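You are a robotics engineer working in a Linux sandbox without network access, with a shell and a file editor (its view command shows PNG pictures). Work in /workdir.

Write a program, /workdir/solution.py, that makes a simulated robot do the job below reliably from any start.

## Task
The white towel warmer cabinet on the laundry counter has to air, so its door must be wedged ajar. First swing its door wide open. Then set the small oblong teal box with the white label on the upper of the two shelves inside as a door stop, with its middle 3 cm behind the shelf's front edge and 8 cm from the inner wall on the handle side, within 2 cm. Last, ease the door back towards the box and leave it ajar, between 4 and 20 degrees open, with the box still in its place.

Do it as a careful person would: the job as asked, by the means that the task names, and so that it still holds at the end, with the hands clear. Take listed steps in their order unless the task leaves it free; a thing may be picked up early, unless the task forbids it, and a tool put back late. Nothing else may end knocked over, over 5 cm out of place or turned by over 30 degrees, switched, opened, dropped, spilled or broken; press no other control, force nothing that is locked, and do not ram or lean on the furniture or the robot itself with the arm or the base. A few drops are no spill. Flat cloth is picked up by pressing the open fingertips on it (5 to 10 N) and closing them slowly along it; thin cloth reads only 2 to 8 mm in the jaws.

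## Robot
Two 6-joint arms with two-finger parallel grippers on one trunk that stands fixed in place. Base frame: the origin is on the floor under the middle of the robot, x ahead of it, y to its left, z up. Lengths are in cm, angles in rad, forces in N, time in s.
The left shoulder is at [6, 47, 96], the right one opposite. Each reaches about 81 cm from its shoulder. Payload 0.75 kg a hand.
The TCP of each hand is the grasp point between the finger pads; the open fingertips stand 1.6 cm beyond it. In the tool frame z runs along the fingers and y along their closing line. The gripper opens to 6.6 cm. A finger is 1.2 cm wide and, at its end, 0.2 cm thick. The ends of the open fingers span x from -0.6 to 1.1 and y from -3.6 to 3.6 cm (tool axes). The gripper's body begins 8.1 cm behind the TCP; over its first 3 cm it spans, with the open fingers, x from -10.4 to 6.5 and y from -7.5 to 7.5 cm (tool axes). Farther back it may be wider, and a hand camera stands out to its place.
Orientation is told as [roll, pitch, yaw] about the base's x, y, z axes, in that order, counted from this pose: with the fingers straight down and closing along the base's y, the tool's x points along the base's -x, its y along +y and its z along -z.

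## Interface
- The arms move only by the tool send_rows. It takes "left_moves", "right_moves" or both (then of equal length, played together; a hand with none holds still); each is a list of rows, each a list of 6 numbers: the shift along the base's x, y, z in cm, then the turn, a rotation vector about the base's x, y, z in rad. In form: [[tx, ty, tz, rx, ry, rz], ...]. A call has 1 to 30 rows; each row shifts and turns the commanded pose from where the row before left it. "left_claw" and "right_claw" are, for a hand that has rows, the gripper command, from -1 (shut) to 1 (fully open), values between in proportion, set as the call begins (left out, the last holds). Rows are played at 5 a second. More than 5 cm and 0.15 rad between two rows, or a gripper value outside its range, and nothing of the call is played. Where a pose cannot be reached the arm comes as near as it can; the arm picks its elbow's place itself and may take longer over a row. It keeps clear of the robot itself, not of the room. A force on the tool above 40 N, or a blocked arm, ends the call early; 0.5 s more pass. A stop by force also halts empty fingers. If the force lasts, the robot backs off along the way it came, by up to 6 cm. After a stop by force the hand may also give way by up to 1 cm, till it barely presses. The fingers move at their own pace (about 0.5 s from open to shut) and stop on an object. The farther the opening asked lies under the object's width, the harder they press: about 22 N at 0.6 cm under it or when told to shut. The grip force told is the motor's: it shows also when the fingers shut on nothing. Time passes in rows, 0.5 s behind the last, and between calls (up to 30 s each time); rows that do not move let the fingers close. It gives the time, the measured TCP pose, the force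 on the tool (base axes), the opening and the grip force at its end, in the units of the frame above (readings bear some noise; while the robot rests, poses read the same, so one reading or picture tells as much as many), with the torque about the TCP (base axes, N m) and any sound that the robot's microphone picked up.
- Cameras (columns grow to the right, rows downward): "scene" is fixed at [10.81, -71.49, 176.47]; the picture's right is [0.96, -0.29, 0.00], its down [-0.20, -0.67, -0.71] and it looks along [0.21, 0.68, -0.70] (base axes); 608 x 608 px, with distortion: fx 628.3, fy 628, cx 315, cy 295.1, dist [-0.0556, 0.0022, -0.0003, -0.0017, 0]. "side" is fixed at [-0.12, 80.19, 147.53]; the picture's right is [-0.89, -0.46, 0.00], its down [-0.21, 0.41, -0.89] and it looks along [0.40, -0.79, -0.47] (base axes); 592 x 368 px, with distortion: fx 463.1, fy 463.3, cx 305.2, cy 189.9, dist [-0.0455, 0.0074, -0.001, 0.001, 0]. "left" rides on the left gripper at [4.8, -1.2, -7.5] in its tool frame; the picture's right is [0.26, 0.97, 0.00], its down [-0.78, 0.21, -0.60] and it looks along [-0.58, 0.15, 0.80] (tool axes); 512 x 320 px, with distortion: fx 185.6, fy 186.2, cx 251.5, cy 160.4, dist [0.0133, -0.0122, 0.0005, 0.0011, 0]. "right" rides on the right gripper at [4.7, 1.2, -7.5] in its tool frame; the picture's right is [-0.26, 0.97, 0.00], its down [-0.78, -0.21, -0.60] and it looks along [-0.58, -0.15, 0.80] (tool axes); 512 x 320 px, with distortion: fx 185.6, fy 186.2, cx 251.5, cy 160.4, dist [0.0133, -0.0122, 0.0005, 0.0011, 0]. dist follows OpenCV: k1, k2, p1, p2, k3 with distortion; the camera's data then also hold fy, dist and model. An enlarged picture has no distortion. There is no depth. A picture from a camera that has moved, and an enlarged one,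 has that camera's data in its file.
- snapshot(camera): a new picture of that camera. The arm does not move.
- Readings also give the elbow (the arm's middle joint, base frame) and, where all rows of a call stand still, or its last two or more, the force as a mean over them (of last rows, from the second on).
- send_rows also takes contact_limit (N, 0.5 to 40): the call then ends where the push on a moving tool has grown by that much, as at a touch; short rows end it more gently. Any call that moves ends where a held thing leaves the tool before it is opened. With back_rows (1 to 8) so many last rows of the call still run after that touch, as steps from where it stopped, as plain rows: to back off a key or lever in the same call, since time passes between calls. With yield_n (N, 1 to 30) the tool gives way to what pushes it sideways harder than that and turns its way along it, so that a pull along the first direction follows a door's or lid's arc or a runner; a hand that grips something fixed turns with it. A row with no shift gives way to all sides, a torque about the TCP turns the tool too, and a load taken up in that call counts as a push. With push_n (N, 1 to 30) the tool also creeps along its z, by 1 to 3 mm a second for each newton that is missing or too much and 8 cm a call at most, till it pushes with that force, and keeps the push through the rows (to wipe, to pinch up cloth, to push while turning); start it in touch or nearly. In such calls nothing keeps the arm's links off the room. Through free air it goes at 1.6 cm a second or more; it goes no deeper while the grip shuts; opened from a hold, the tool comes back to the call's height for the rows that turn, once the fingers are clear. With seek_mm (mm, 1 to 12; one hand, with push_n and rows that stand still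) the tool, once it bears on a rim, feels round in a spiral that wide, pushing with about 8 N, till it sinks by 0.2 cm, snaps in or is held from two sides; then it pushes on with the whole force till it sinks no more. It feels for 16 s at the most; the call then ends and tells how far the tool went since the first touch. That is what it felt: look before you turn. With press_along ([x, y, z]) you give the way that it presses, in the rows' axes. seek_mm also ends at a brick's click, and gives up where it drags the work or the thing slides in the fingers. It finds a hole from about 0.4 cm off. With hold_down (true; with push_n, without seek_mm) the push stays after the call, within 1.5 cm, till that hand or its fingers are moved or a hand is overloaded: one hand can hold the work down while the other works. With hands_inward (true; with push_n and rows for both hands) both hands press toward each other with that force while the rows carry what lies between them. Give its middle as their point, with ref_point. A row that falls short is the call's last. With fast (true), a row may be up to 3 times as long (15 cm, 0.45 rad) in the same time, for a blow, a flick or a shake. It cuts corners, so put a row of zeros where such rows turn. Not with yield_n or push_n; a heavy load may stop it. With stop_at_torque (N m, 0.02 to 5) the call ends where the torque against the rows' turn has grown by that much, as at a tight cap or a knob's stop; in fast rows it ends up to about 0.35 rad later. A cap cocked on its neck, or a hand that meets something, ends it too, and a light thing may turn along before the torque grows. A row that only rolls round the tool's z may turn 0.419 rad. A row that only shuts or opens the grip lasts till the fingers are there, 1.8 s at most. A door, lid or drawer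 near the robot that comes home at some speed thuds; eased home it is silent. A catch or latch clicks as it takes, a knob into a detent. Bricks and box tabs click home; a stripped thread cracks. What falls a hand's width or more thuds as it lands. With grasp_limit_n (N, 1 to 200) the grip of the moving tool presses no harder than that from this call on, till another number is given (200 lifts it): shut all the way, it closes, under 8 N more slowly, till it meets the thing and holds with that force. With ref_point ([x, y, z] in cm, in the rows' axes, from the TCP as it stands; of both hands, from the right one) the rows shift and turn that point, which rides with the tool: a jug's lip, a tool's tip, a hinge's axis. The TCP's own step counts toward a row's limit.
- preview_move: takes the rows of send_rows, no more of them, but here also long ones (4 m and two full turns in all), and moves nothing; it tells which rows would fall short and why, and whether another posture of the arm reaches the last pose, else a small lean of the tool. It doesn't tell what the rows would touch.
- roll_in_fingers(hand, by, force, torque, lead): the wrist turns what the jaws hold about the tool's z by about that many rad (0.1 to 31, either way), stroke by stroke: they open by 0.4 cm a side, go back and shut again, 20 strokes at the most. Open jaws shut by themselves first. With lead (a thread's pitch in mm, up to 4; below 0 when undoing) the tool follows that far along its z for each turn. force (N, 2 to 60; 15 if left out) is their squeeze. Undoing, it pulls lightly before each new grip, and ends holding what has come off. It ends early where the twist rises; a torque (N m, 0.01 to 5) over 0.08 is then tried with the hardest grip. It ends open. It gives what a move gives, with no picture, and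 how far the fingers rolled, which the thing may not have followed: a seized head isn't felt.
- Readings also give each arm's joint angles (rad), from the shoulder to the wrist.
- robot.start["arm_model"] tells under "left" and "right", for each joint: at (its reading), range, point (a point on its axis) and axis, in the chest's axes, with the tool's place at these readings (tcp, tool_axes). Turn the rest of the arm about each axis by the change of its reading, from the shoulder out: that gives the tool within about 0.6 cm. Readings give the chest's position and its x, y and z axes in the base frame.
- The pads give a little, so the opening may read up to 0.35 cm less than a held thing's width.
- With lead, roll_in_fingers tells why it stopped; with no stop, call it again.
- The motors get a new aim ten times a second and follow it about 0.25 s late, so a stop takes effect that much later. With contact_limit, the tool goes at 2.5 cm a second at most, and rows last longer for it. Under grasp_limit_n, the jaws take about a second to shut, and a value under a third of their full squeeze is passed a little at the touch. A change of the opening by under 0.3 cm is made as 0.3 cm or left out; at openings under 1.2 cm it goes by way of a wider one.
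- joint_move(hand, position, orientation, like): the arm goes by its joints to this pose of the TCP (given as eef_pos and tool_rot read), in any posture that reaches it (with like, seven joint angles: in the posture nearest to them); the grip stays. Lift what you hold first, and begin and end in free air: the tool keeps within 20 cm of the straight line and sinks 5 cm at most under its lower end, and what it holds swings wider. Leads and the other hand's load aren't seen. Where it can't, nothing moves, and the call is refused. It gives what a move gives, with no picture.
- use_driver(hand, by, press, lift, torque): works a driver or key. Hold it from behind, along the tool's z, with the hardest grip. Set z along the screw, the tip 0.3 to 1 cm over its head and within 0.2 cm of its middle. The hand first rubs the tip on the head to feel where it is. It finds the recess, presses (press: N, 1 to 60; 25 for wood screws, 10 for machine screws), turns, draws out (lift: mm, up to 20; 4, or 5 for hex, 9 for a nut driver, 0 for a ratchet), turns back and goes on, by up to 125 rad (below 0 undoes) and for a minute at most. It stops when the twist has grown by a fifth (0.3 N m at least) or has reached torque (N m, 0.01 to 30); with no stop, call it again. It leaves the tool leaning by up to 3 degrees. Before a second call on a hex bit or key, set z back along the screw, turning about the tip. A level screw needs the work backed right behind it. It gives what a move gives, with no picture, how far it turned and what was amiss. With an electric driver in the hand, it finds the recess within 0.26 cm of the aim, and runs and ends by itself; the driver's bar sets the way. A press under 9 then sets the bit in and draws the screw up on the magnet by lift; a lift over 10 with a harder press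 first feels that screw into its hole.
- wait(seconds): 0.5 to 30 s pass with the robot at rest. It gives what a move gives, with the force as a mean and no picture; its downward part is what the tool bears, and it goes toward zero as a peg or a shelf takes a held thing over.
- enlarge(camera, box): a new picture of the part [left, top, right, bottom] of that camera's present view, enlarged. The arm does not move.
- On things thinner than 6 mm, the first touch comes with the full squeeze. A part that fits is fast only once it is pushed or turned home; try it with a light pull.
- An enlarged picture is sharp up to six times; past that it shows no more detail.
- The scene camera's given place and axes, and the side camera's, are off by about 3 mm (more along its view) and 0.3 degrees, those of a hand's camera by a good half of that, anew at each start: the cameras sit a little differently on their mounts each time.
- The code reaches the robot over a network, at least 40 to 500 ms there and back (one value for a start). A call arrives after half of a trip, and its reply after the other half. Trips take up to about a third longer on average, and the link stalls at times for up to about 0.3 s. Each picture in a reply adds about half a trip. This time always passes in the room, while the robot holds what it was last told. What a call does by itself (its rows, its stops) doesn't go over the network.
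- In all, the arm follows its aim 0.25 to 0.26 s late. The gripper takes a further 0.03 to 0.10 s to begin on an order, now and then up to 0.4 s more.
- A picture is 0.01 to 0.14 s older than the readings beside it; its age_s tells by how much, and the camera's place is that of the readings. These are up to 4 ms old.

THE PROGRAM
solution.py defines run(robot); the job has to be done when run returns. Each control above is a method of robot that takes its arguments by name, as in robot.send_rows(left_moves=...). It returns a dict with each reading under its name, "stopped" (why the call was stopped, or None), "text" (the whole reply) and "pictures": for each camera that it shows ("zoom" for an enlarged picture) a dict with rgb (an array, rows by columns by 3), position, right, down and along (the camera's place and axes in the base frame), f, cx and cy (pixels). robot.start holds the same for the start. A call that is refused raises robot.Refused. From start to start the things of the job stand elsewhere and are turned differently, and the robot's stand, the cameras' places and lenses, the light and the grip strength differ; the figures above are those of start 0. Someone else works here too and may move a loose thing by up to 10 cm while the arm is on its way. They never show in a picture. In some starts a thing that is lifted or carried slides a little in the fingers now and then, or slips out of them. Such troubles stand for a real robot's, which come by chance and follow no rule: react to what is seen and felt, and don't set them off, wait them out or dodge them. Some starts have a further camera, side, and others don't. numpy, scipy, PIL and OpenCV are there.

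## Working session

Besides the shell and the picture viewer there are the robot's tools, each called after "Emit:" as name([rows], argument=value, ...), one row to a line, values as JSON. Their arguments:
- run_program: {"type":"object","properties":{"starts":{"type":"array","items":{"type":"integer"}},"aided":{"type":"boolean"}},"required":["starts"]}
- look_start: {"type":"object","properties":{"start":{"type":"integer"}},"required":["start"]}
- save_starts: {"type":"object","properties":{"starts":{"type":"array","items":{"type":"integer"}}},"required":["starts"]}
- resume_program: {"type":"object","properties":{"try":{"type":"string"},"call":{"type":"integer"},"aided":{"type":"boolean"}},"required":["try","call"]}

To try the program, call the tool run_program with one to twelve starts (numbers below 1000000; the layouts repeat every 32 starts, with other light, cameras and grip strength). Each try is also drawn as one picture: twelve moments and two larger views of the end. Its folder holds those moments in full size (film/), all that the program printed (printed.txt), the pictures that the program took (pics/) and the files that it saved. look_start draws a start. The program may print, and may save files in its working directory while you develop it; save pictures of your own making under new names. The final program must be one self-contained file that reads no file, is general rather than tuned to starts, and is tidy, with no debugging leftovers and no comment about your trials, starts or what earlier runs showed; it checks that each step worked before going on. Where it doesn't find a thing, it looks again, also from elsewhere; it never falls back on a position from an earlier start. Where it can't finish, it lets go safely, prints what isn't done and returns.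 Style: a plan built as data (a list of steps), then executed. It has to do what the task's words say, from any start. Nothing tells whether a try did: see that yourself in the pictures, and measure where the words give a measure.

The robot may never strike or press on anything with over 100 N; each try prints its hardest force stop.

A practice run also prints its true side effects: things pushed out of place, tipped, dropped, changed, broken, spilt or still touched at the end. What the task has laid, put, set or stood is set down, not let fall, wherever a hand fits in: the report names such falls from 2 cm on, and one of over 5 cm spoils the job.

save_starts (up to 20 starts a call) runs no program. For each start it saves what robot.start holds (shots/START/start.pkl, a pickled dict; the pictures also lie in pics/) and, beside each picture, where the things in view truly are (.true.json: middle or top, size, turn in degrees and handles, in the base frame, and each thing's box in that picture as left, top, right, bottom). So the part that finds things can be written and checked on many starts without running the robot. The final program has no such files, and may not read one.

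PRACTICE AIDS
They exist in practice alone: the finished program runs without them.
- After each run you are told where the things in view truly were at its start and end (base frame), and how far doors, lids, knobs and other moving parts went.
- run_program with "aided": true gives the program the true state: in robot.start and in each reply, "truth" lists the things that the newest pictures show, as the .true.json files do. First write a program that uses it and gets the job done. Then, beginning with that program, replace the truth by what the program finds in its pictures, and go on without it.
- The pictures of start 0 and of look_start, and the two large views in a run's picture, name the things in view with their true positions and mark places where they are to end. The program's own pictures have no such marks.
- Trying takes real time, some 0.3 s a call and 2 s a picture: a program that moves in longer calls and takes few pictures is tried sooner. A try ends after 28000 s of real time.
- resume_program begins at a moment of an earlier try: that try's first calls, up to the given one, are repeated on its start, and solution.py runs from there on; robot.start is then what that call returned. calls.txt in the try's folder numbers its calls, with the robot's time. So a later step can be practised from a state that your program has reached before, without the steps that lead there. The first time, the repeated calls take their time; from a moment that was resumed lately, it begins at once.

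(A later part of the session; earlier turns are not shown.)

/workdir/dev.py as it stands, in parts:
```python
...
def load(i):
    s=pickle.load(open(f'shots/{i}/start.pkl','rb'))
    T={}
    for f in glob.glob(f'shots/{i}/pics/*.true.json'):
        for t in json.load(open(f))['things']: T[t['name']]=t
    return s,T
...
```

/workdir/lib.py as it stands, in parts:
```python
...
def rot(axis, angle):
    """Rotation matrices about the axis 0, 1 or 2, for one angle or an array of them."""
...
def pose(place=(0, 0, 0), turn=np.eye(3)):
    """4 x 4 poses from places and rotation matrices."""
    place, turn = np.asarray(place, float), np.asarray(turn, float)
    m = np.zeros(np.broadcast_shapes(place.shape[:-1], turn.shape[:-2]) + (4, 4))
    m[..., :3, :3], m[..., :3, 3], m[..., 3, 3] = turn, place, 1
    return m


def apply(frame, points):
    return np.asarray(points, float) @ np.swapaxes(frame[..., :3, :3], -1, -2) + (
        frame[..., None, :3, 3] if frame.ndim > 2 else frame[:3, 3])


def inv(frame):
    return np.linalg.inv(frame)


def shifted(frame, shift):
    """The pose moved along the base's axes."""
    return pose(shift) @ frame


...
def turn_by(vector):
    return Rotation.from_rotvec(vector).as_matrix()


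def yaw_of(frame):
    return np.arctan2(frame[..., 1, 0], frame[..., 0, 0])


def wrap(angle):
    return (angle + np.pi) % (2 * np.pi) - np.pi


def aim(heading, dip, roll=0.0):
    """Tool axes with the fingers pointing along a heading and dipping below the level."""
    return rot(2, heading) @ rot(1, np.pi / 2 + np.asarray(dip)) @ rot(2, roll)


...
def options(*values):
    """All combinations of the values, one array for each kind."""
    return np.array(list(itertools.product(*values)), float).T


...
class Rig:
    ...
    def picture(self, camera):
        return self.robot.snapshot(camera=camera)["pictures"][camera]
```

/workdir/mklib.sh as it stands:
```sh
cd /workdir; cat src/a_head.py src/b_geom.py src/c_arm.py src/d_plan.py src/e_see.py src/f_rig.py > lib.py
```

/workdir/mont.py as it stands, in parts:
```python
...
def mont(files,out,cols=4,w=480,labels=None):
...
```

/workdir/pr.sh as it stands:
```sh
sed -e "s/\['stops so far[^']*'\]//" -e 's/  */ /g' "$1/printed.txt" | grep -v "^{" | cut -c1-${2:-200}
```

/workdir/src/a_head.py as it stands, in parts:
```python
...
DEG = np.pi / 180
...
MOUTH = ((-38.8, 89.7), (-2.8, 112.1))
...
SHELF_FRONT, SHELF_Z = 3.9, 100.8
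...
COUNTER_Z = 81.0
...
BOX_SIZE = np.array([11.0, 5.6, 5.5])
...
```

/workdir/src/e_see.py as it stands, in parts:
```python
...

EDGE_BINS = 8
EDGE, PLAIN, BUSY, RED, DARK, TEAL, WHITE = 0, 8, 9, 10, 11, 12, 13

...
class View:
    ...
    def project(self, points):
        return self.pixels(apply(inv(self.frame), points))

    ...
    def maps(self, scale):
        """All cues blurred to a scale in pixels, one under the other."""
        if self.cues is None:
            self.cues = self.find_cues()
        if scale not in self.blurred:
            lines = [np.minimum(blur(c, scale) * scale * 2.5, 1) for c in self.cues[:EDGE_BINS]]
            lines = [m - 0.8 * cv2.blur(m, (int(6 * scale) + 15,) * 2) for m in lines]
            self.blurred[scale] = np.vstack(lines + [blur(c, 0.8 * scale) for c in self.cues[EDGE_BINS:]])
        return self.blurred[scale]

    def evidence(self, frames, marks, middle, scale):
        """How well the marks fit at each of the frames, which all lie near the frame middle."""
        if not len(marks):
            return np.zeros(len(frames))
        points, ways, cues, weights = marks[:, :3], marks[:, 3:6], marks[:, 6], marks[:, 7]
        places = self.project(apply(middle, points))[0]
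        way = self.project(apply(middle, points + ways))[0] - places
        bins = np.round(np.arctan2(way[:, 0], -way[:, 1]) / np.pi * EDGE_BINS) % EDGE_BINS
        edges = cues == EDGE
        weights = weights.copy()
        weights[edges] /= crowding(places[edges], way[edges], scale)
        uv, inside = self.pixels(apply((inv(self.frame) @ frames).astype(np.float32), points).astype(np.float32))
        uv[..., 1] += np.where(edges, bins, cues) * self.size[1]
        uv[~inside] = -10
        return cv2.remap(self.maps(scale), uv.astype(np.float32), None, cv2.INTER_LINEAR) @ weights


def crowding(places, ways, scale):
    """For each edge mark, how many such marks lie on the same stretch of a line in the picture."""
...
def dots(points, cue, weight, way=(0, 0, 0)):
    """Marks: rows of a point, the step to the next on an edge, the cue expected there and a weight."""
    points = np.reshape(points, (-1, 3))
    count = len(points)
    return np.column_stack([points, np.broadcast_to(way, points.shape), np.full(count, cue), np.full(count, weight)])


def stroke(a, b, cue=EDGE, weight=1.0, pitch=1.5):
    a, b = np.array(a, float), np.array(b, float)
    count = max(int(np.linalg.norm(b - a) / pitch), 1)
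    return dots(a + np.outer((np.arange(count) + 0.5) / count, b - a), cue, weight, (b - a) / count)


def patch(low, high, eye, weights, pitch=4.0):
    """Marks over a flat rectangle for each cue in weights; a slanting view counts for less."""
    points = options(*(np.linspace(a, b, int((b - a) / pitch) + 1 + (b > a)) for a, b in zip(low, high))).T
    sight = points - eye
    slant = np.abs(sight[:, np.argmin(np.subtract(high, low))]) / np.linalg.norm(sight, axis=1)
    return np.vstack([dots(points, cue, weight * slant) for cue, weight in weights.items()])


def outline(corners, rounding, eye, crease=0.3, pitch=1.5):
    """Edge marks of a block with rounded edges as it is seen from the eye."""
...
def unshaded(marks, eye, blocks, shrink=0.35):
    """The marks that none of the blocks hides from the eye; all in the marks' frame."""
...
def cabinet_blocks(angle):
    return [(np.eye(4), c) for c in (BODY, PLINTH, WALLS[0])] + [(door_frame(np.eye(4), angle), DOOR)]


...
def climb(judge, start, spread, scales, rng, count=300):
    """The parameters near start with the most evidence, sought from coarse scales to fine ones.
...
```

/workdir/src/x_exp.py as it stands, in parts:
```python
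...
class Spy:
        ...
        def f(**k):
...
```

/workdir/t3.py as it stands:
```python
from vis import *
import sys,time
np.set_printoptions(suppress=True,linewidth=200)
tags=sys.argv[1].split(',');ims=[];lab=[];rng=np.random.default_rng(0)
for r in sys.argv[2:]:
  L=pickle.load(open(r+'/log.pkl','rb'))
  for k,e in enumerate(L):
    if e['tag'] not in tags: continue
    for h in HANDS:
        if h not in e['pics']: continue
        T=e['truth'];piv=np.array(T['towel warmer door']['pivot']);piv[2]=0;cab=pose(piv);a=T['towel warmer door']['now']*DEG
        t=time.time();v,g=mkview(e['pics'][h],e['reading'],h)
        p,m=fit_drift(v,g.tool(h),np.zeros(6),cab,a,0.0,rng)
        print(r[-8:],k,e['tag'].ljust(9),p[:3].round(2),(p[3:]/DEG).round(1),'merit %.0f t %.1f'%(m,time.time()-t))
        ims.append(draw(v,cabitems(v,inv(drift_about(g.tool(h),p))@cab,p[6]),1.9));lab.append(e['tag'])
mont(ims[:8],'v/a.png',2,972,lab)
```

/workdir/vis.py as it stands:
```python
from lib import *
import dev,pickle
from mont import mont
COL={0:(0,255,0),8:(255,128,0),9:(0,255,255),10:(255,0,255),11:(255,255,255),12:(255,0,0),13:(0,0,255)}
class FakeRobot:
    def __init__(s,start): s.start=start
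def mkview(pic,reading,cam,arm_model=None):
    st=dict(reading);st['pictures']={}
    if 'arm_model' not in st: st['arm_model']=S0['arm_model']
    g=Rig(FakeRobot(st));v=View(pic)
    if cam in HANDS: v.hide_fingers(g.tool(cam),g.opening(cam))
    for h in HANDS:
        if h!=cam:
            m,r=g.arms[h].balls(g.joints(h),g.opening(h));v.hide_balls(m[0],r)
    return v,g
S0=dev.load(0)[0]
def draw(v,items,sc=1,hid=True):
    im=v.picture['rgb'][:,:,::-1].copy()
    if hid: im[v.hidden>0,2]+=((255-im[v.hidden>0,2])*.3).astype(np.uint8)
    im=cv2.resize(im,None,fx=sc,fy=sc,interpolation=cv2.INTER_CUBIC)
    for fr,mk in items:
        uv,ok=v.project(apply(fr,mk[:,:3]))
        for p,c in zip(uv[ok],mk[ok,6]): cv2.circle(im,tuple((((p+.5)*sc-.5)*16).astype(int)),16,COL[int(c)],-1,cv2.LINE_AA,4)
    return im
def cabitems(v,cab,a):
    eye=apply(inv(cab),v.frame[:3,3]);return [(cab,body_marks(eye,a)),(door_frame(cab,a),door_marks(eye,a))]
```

View /workdir/v/a.png

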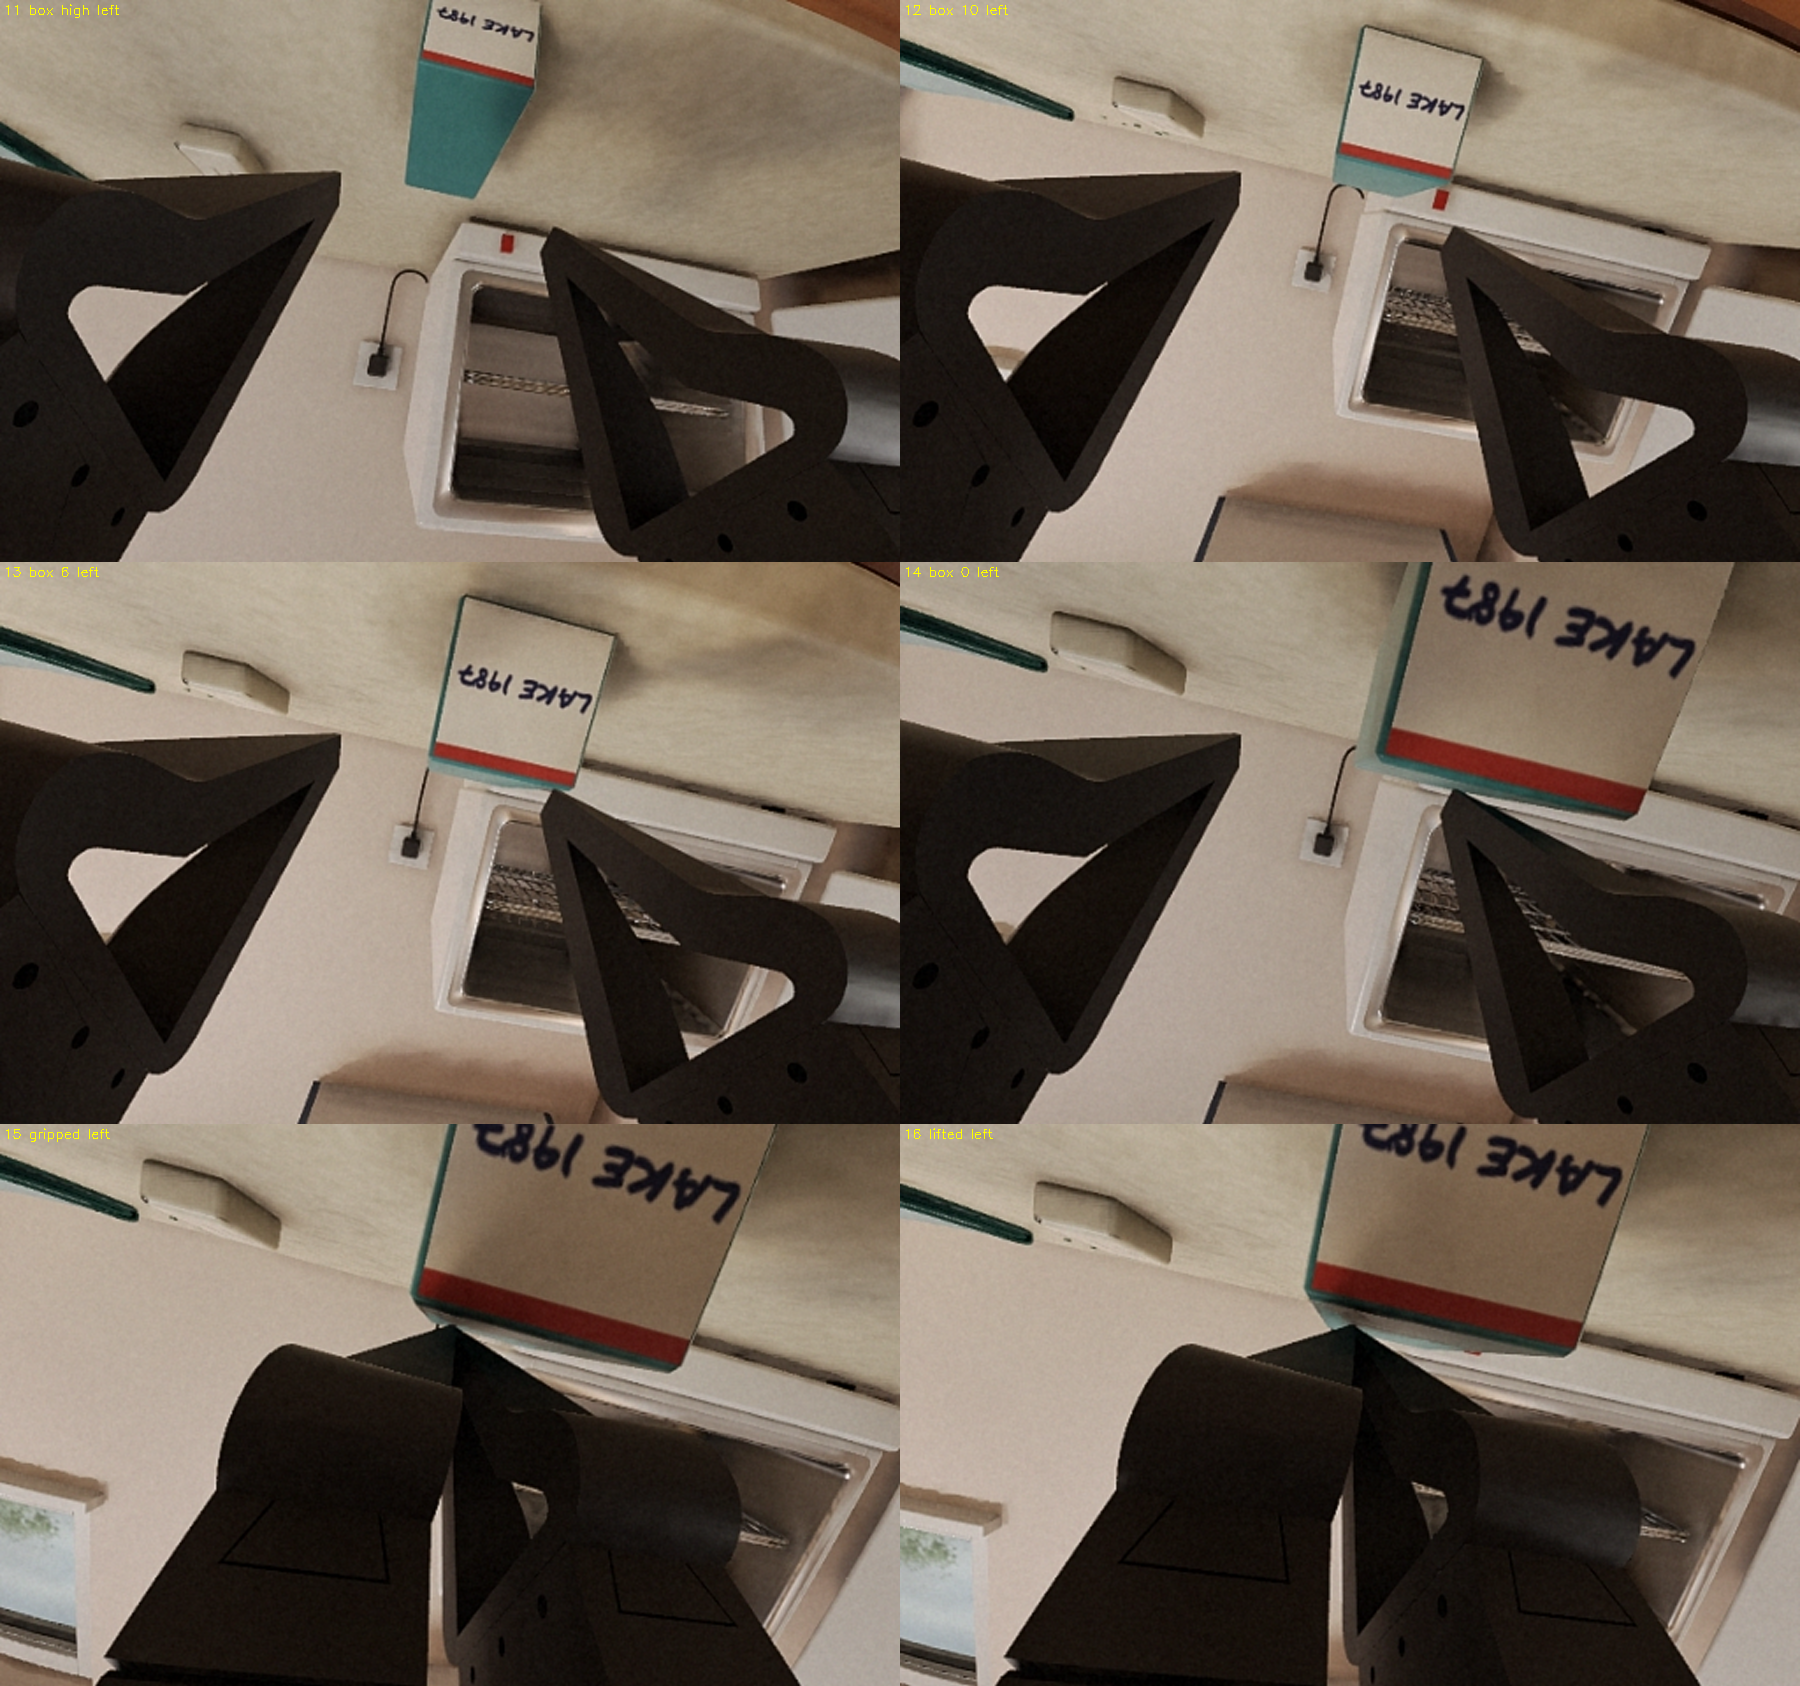

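```bash
cd /workdir && python3 t3.py "box high,box 10,box 6,box 0" runs/005_start0 runs/005_start26; python3 - <<'E'
import pickle
for r in ('005_start0','005_start26'):
  L=pickle.load(open(f'/workdir/runs/{r}/log.pkl','rb'));h='left' if r[-1]=='0' else 'right'
  for e in L[9:17]: print(e['tag'],e['reading'][h+'_eef_pos'],e['reading'][h+'_tool_rot'],e['reading'][h+'_joint angles'],e['reading'][h+'_wrist_force'])
E
sh pr.sh runs/005_start0 170 | sed -n '/inside2/,/lifted/p'
```

```text
5_start0 11 box high  [-0.29 -0.95  1.01] [ 1.6 -4.6 -2.4 97.7] merit 96 t 0.7
5_start0 12 box 10    [-1.1  -1.65  1.47] [ 0.7 -3.8 -4.2 97.7] merit 113 t 0.6
5_start0 13 box 6     [-0.97 -1.74  1.38] [ 1.2 -3.7 -4.1 97.7] merit 95 t 0.6
5_start0 14 box 0     [-1.04 -1.71  1.07] [ 1.8 -4.  -4.  97.7] merit 86 t 0.7
_start26 11 box high  [-0.09  0.92  0.27] [-0.  -3.6  3.  97.3] merit 76 t 0.6
_start26 12 box 10    [-0.95  1.68 -0.15] [ 1.1 -2.   4.8 97.3] merit 87 t 0.6
_start26 13 box 6     [-0.76  1.81 -0.23] [ 0.8 -1.9  4.7 97.3] merit 83 t 0.7
_start26 14 box 0     [-1.11  1.78  0.18] [ 0.6 -0.6  4.8 97.3] merit 63 t 0.7
inside [43.75, 14.78, 107.48] [0.009, -0.939, -0.012] [0.979, 0.115, 0.0, 1.651, -0.937, 0.979, 1.36] [-7.3, 8.3, -1.2]
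inside2 [52.57, 13.72, 105.6] [0.009, -1.046, -0.016] [0.848, 0.319, 0.0, 1.485, -1.066, 0.827, 1.395] [-11.1, 11.1, -1.5]
box high [35.37, -0.5, 95.28] [0.002, -0.62, 0.009] [1.213, 0.583, 0.0, 1.197, -0.625, 1.203, 1.407] [-7.0, 18.6, -2.6]
box 10 [32.9, -0.78, 88.98] [0.002, -1.056, 0.0] [1.374, 0.691, 0.0, 1.463, -1.213, 1.145, 2.023] [0.4, -1.0, 4.6]
box 6 [36.43, -0.79, 86.95] [0.007, -1.049, -0.002] [1.304, 0.754, 0.0, 1.414, -1.241, 1.087, 2.012] [-1.0, 5.5, -3.8]
box 0 [42.05, -1.72, 86.85] [-0.035, -1.094, 0.007] [1.208, 0.826, 0.0, 1.306, -1.323, 1.007, 1.979] [-4.8, 13.3, 24.4]
gripped [42.27, -1.62, 86.88] [-0.091, -1.096, 0.071] [1.203, 0.827, 0.0, 1.302, -1.326, 1.007, 2.007] [-1.3, 3.4, 23.5]
lifted [41.88, -1.2, 86.92] [-0.023, -1.06, 0.014] [1.204, 0.81, 0.0, 1.311, -1.272, 1.011, 1.946] [10.1, -17.0, 19.2]
inside [43.55, -10.78, 110.19] [-0.029, -0.998, 0.03] [1.051, 0.206, 0.0, 1.468, -0.974, 1.084, 1.347] [-8.2, -15.2, -5.9]
inside2 [52.57, -11.32, 105.81] [-0.002, -1.044, -0.003] [0.885, 0.386, 0.0, 1.377, -1.044, 0.89, 1.379] [-11.7, -13.5, -2.2]
box high [34.7, -24.82, 95.09] [-0.014, -0.611, -0.002] [0.916, -0.119, 0.0, 2.215, -0.709, 0.792, 1.367] [8.6, 10.7, -2.7]
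box 10 [31.98, -24.98, 89.02] [-0.014, -1.049, 0.012] [1.197, 0.11, 0.0, 2.525, -1.609, 0.942, 2.538] [-1.5, -10.0, 3.6]
box 6 [35.51, -24.93, 87.03] [0.002, -1.047, -0.002] [1.066, 0.215, 0.0, 2.478, -1.778, 0.885, 2.628] [-5.6, -7.1, 4.7]
box 0 [40.7, -25.17, 83.99] [-0.008, -1.044, 0.003] [0.897, 0.374, 0.0, 2.374, -1.986, 0.836, 2.716] [-6.2, -6.1, 5.7]
gripped [40.78, -25.14, 83.84] [-0.012, -1.042, 0.009] [0.895, 0.379, 0.0, 2.372, -1.993, 0.836, 2.719] [-6.2, -4.9, 3.0]
lifted [40.63, -25.12, 85.81] [-0.038, -1.033, 0.031] [0.902, 0.304, 0.0, 2.37, -1.904, 0.805, 2.599] [2.8, 4.8, -10.9]
inside2 angle 97.7 box [44.0, -0.8, 83.7] -90.0 0
 t66.9 left 11 [35.37, -0.5, 95.28] F [-7.0, 18.6, -2.6] w 6.59 0.1 [ 1.21 0.58 1.2 -0.62 1.2 1.41] 
True
box high angle 97.7 box [44.0, -0.8, 83.7] -90.0 0
 t70.3 left 9 [32.86, -1.02, 89.41] F [1.6, -2.6, 4.2] w 6.59 0.1 [ 1.37 0.68 1.46 -1.2 1.13 2.01] 
 t71.4 left 1 [32.9, -0.78, 88.98] F [0.4, -1.0, 4.6] w 6.59 0.0 [ 1.37 0.69 1.46 -1.21 1.14 2.02] 
box 10 angle 97.7 box [44.0, -0.8, 83.7] -90.0 0
 t73.4 left 4 [35.98, -0.5, 86.62] F [-4.9, 13.6, 5.2] w 6.59 0.1 [ 1.31 0.75 1.43 -1.24 1.1 2.02] 
 t74.4 left 1 [36.31, -0.7, 86.49] F [-3.8, 9.1, 1.3] w 6.59 0.0 [ 1.3 0.76 1.43 -1.24 1.08 2.01] 
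 t75.3 left 1 [36.33, -0.73, 86.52] F [-3.4, 7.4, -0.8] w 6.59 0.1 [ 1.3 0.76 1.42 -1.24 1.08 2.02] 
 t76.3 left 1 [36.32, -0.78, 86.6] F [-0.8, 5.4, -3.9] w 6.59 0.1 [ 1.3 0.75 1.42 -1.24 1.08 2.01] 
 t77.3 left 1 [36.43, -0.79, 86.95] F [-1.0, 5.5, -3.8] w 6.59 0.0 [ 1.3 0.75 1.41 -1.24 1.09 2.01] 
box 6 angle 97.7 box [44.0, -0.8, 83.7] -90.0 0
 t79.5 left 5 [41.51, -1.32, 86.98] F [-5.3, 12.9, 11.2] w 6.59 0.0 [ 1.21 0.8 1.33 -1.3 1.01 1.99] 
 t81.2 left 4 [42.05, -1.72, 86.85] F [-4.8, 13.3, 24.4] w 6.59 0.1 [ 1.21 0.83 1.31 -1.32 1.01 1.98] 
box 0 angle 97.7 box [44.1, -0.8, 83.7] -90.0 0
 t83.7 left 4 [42.27, -1.62, 86.88] F [-1.3, 3.4, 23.5] w 0.0 17.4 [ 1.2 0.83 1.3 -1.33 1.01 2.01] 
gripped angle 97.7 box [44.1, -2.0, 83.7] -89.0 0
 t85.3 left 2 [41.88, -1.2, 86.92] F [10.1, -17.0, 19.2] w 0.0 17.5 [ 1.2 0.81 1.31 -1.27 1.01 1.95] 
lifted angle 97.7 box [43.8, -1.6, 83.7] -89.0 0
```

View /workdir/v/a.png

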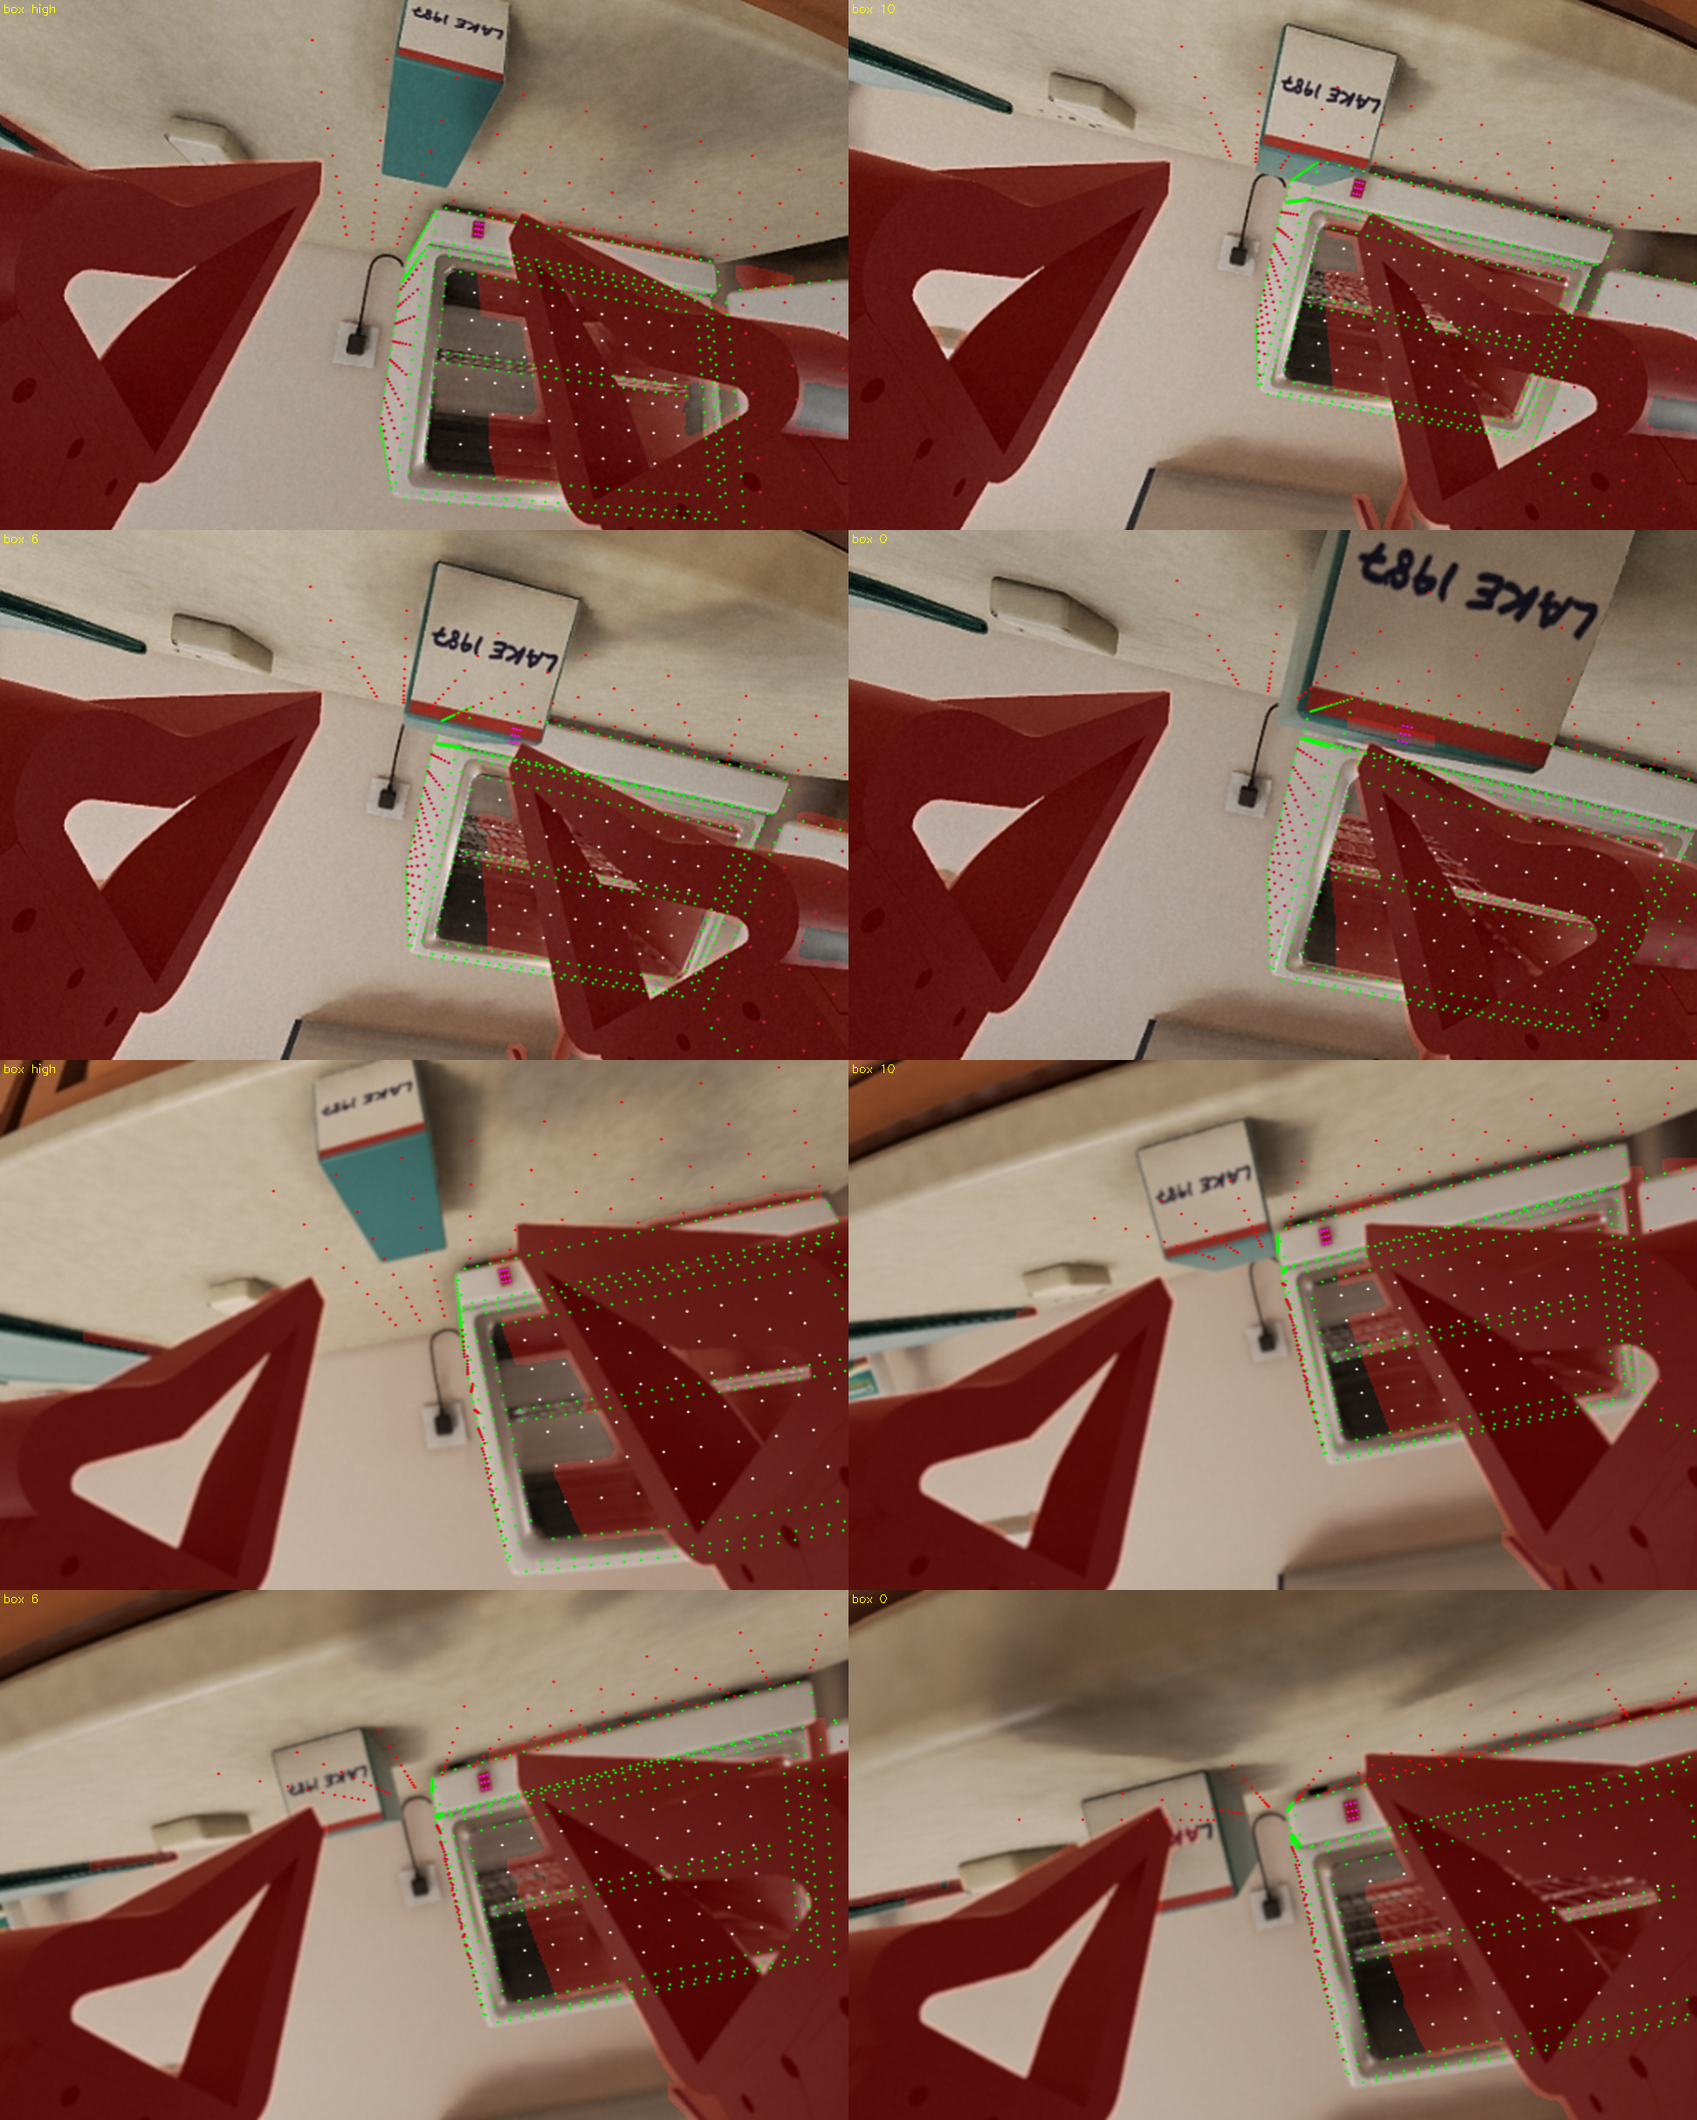

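```bash
cd /workdir && cat >> src/e_see.py <<'E'
def box_marks(eye):
    """What the box shows to an eye in its frame, whichever of its sides is up."""
    half = BOX_SIZE / 2
    edges = outline((-half, half), 0.08, eye, 0.6, 0.45)
    rim = edges[edges[:, 7] == 1]
    outward = np.cross(rim[:, 3:6], rim[:, :3] - eye)
    outward *= (np.sign((outward * rim[:, :3]).sum(1)) / np.linalg.norm(outward, axis=1))[:, None]
    marks = [edges, dots(rim[:, :3] + 0.6 * outward, TEAL, -0.6)]
    for axis in np.flatnonzero(np.abs(eye) > half):
        low, high = 0.5 - half, half - 0.5
        low[axis] = high[axis] = np.sign(eye[axis]) * half[axis]
        if axis:
            marks.append(patch(low, high, eye, {TEAL: 1.0}, 0.9))
        else:
            corners = [(low[0], y, z) for y, z in ((-2.3, -2.3), (2.3, -2.3), (2.3, 2.3), (-2.3, 2.3))]
            marks += [stroke(corners[k - 1], corners[k], RED, 0.8, 0.45) for k in range(4)]
    return np.vstack(marks)


def box_evidence(views, frames, middle, scale, blocks):
    """The evidence for the box at each of the frames; blocks are what may hide it."""
    back, total = inv(middle), 0
    for view in views:
        eye = apply(back, view.frame[:3, 3])
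        marks = unshaded(box_marks(eye), eye, [(back @ frame, corners) for frame, corners in blocks])
        total = total + view.evidence(frames, marks, middle, scale * view.picture["f"] / np.linalg.norm(eye))
    return total


def moved(frame, parameters):
    """The pose shifted and then turned about its own origin, by rows of six numbers."""
    return pose(frame[:3, 3] + parameters[..., :3], turn_by(parameters[..., 3:6]) @ frame[:3, :3])


def fit_box(views, box, spread, blocks, rng, scales=(0.8, 0.5, 0.3, 0.15, 0.08), count=300):
    """The box's pose near the given one, and the evidence for it."""
    def judge(tries, middle, scale):
        return box_evidence(views, moved(box, tries), moved(box, middle), scale, blocks)

    best, merit = climb(judge, np.zeros(6), spread, scales, rng, count)
    return moved(box, best), merit


def search_box(views, cabinet, blocks, rng):
    """The best of the poses in which the box may rest on the counter or inside the cabinet."""
    floors = [((-25, 14), (-86, 3), COUNTER_Z), ((4, 16), (-38, -3), SHELF_Z), ((4, 16), (-38, -3), MOUTH[0][1])]
    places = apply(cabinet, np.vstack([options(np.arange(*us), np.arange(*vs), [z]).T for us, vs, z in floors]))
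    tint = sum(view.tint(places + (0, 0, 3)) for view in views)
    rests = [pose((0, 0, BOX_SIZE[2] / 2), rot(2, yaw)) for yaw in np.arange(0, 180, 20) * DEG]
    rests += [pose((0, 0, BOX_SIZE[0] / 2), aim(yaw, 0)) for yaw in np.arange(0, 90, 30) * DEG]
    cell = options(*[np.arange(-3.5, 4, 0.7)] * 2, [0], [0], [0], [0]).T
    found = []
    while tint.max() > 0.05 and len(found) < 8 * len(rests):
        seed = places[tint.argmax()]
        tint[np.linalg.norm(places - seed, axis=1) < 5] = 0
        for rest in shifted(np.array(rests), seed):
            merit = box_evidence(views, moved(rest, cell), rest, 0.5, blocks)
            found.append((merit.max(), moved(rest, cell[merit.argmax()])))
    fits = [fit_box(views, box, (1, 1, 0.3, DEG, DEG, 10 * DEG), blocks, rng, (0.4, 0.2, 0.1), 120)
            for _, box in sorted(found, key=lambda f: -f[0])[:6]]
    return max(fits, key=lambda fit: fit[1], default=(None, 0.0))


E
python3 - <<'E'
s=open('/workdir/src/e_see.py').read()
s=s.replace('''    def evidence(self, frames''','''    def tint(self, points):
        """How teal or red the picture is round each of the points."""
        uv, inside = self.project(points)
        u, v = np.where(inside[:, None], uv, 0).astype(int).T
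        maps = self.maps(6)
        return inside * np.maximum(maps[v + TEAL * self.size[1], u] + 0.3, maps[v + RED * self.size[1], u]).clip(0)

    def evidence(self, frames''')
s=s.replace('''        if scale not in self.blurred:''','''        scale = min(SCALES, key=lambda s: abs(np.log(s / scale)))
        if scale not in self.blurred:''')
s=s.replace("EDGE_BINS = 8\n","EDGE_BINS, SCALES = 8, (1.2, 1.7, 2.5, 4, 6, 9, 14)\n")
s=s.replace("crowding(places[edges], way[edges], scale)","crowding(places[edges], way[edges], max(scale, 1))")
open('/workdir/src/e_see.py','w').write(s)
E
sh mklib.sh; cat >> vis.py <<'E'
def boxitems(v,b): return [(b,box_marks(apply(inv(b),v.frame[:3,3])))]
def boxerr(b,t):
    return np.r_[b[:3,3]-t['centre'],wrap(2*(yaw_of(b)-(t['yaw']+90)*DEG))/2/DEG,np.arcsin(b[2,0])/DEG]
E
cat > t5.py <<'E'
from vis import *
import sys,time,os
np.set_printoptions(suppress=True,linewidth=200)
cams=sys.argv[1].split(',');ids=[int(x) for x in sys.argv[2:]] or sorted(int(x) for x in os.listdir('shots'))
rng=np.random.default_rng(0);ims=[];E=[]
for i in ids:
    s,T=dev.load(i);piv=np.array(T['towel warmer door']['pivot']);piv[2]=0;cab=pose(piv)
    t=time.time();V=[mkview(s['pictures'][c],s,c)[0] for c in cams if c in s['pictures']]
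    b,m=search_box(V,cab,[(cab@f,c) for f,c in cabinet_blocks(0)],rng)
    if b is None: print(i,'none');continue
    print(i,boxerr(b,T['slide box']).round(1),'merit %.0f t %.1f'%(m,time.time()-t))
    v=V[0];im=draw(v,boxitems(v,b),4);c=(v.project(b[None,:3,3])[0][0]*4).astype(int).clip(200,None);ims.append(im[c[1]-200:c[1]+200,c[0]-200:c[0]+200])
mont([i for i in ims if i.size][:20],'v/a.png',5,360)
E
python3 t5.py side; python3 t5.py scene
```

```text
0 [ 0.1 -0.3 -0.3 -2.  -0.7] merit 128 t 0.7
1 [-1.1 -1.4 -0.1  3.6  0.4] merit 94 t 0.6
2 [ 0.3  0.6 -0.2  1.4 -0.3] merit 101 t 0.6
3 [ 0.5  1.5 -0.7  0.5 -0.5] merit 123 t 0.6
4 [ 1.5  0.5 -0.2  0.1 -0.1] merit 87 t 0.6
5 [ 1.1 -0.8 -0.3 -0.8 -0.6] merit 113 t 0.6
6 [ 0.5 -0.1 -0.1  3.   0.4] merit 81 t 0.6
7 [ 0.5  1.  -0.4  0.5 -0.3] merit 139 t 0.6
8 [ 0.4 -1.7 -0.2 -5.1 -0.5] merit 43 t 0.6
9 [ 0.6 -0.7 -0.5 -1.7 -0.7] merit 132 t 0.6
10 [ 0.3  1.  -0.1  1.   0.3] merit 104 t 0.6
11 [ 0.8 -0.1 -0.5  0.2  0.4] merit 105 t 0.5
12 [ 0.6  0.2 -0.4  0.1  0.4] merit 120 t 0.6
13 [ 0.4  0.4 -0.3  0.6 -0.4] merit 93 t 0.6
14 [ 0.2  0.9 -0.1  1.9  0.6] merit 89 t 0.6
15 [ 1.   0.  -0.3  1.2  0.5] merit 96 t 0.5
16 [ 0.8  0.8 -0.6 -0.4 -0.1] merit 159 t 0.6
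17 [ 0.6  0.7 -0.8  0.3 -0.4] merit 153 t 0.6
18 [ 0.9  0.  -0.5  0.3 -0.3] merit 101 t 0.5
19 [ 0.3  0.2 -0.5  0.9 -0.8] merit 88 t 0.6
20 [ 0.8  1.5 -0.4  0.7 -0.3] merit 134 t 0.6
21 [ 0.5  0.3 -0.5  0.4 -0.7] merit 103 t 0.5
22 [ 0.1 -0.8 -0.4 -1.1 -0.2] merit 124 t 0.6
23 [ 0.4  0.7 -0.5 -0.1 -0.1] merit 157 t 0.6
24 [ 0.8  0.2 -0.5  1.5 -0.6] merit 85 t 0.6
25 [ 0.6 -0.  -0.2  0.7  0.8] merit 88 t 0.6
26 [ 0.6  1.  -0.2  1.9  0.6] merit 112 t 0.6
27 [ 0.7  1.  -0.3  1.9 -0.5] merit 100 t 0.6
28 [ 0.6  0.8 -0.7 -0.   0. ] merit 156 t 0.6
29 [ 1.2 -1.7 -0.1 -4.1 -0.5] merit 59 t 0.5
30 [ 0.4  0.6 -0.4 -0.  -0.3] merit 145 t 0.6
31 [ 0.4 -0.9 -0.1 -0.6 -0.2] merit 109 t 0.6
0 [-0.1  0.2 -0.2 -0.2 -0.3] merit 118 t 0.7
1 [ 0.5  0.9 -0.5  0.3 -0.2] merit 158 t 0.7
2 [-0.4 -0.7  0.   1.3 -0.1] merit 38 t 0.7
3 [-1.1  0.1 -0.   0.2 -0.3] merit 49 t 0.7
4 [ 0.8  0.2 -0.3  0.4 -0.1] merit 139 t 0.7
5 [-1.3  1.4  0.  15.2 -0.1] merit 17 t 0.7
6 [ 0.5  0.2 -0.4  0.  -0.4] merit 145 t 0.6
7 [-0.1 -0.1 -0.3  0.4 -0.4] merit 130 t 0.7
8 [ 0.  -0.7 -0.4 -0.4 -0.4] merit 139 t 0.6
9 [ 0.7  0.3 -0.1 -0.4  0.3] merit 116 t 0.7
10 [ 0.1 -0.1 -0.4 -0.2 -0.3] merit 144 t 0.6
11 [-0.7 -0.7 -0.4  0.9 -0.9] merit 141 t 0.7
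12 [-0.   0.4 -0.2 -0.4 -0.3] merit 134 t 0.7
13 [-1.5  0.2 -0.3  0.8  0.5] merit 143 t 0.7
14 [-0.3  0.3 -0.5  0.1 -0.4] merit 150 t 0.7
15 [-0.6  0.2 -0.5  0.3 -0.7] merit 152 t 0.7
16 [ 1.2  1.  -0.3  0.4  0.4] merit 121 t 0.6
17 [ 0.3  0.3 -0.4  0.1 -0.5] merit 150 t 0.7
18 [ 0.1  0.3 -0.3 -0.1 -0.4] merit 128 t 0.7
19 [ 0.2  0.3 -0.3  0.6 -0.5] merit 147 t 0.7
20 [-0.8  0.3 -0.3  0.2 -0.3] merit 139 t 0.6
21 [ 0.   0.5 -0.6 -0.2 -0.4] merit 158 t 0.6
22 [-0.3 -0.3 -0.1  0.1 -0.3] merit 64 t 0.7
23 [-0.  -0.  -0.3 -0.  -0.2] merit 151 t 0.6
24 [ 0.5  0.2 -0.4 -0.3  0.2] merit 133 t 0.6
25 [ 0.2  0.2 -0.4  0.1 -0.2] merit 125 t 0.6
26 [-0.3 -0.7 -0.3  0.7 -0.9] merit 118 t 0.5
27 [ 0.2 -0.  -0.2 -0.3  0. ] merit 153 t 0.6
28 [-0.4  0.1 -0.1  0.9  0.7] merit 115 t 0.6
29 [ 0.6 -0.3 -0.1 -0.7 -0.5] merit 106 t 0.6
30 [-0.6  0.  -0.1 -0.3 -0.5] merit 87 t 0.6
31 [ 0.1 -0.6 -0.2 -0.1 -0.2] merit 130 t 0.7
```

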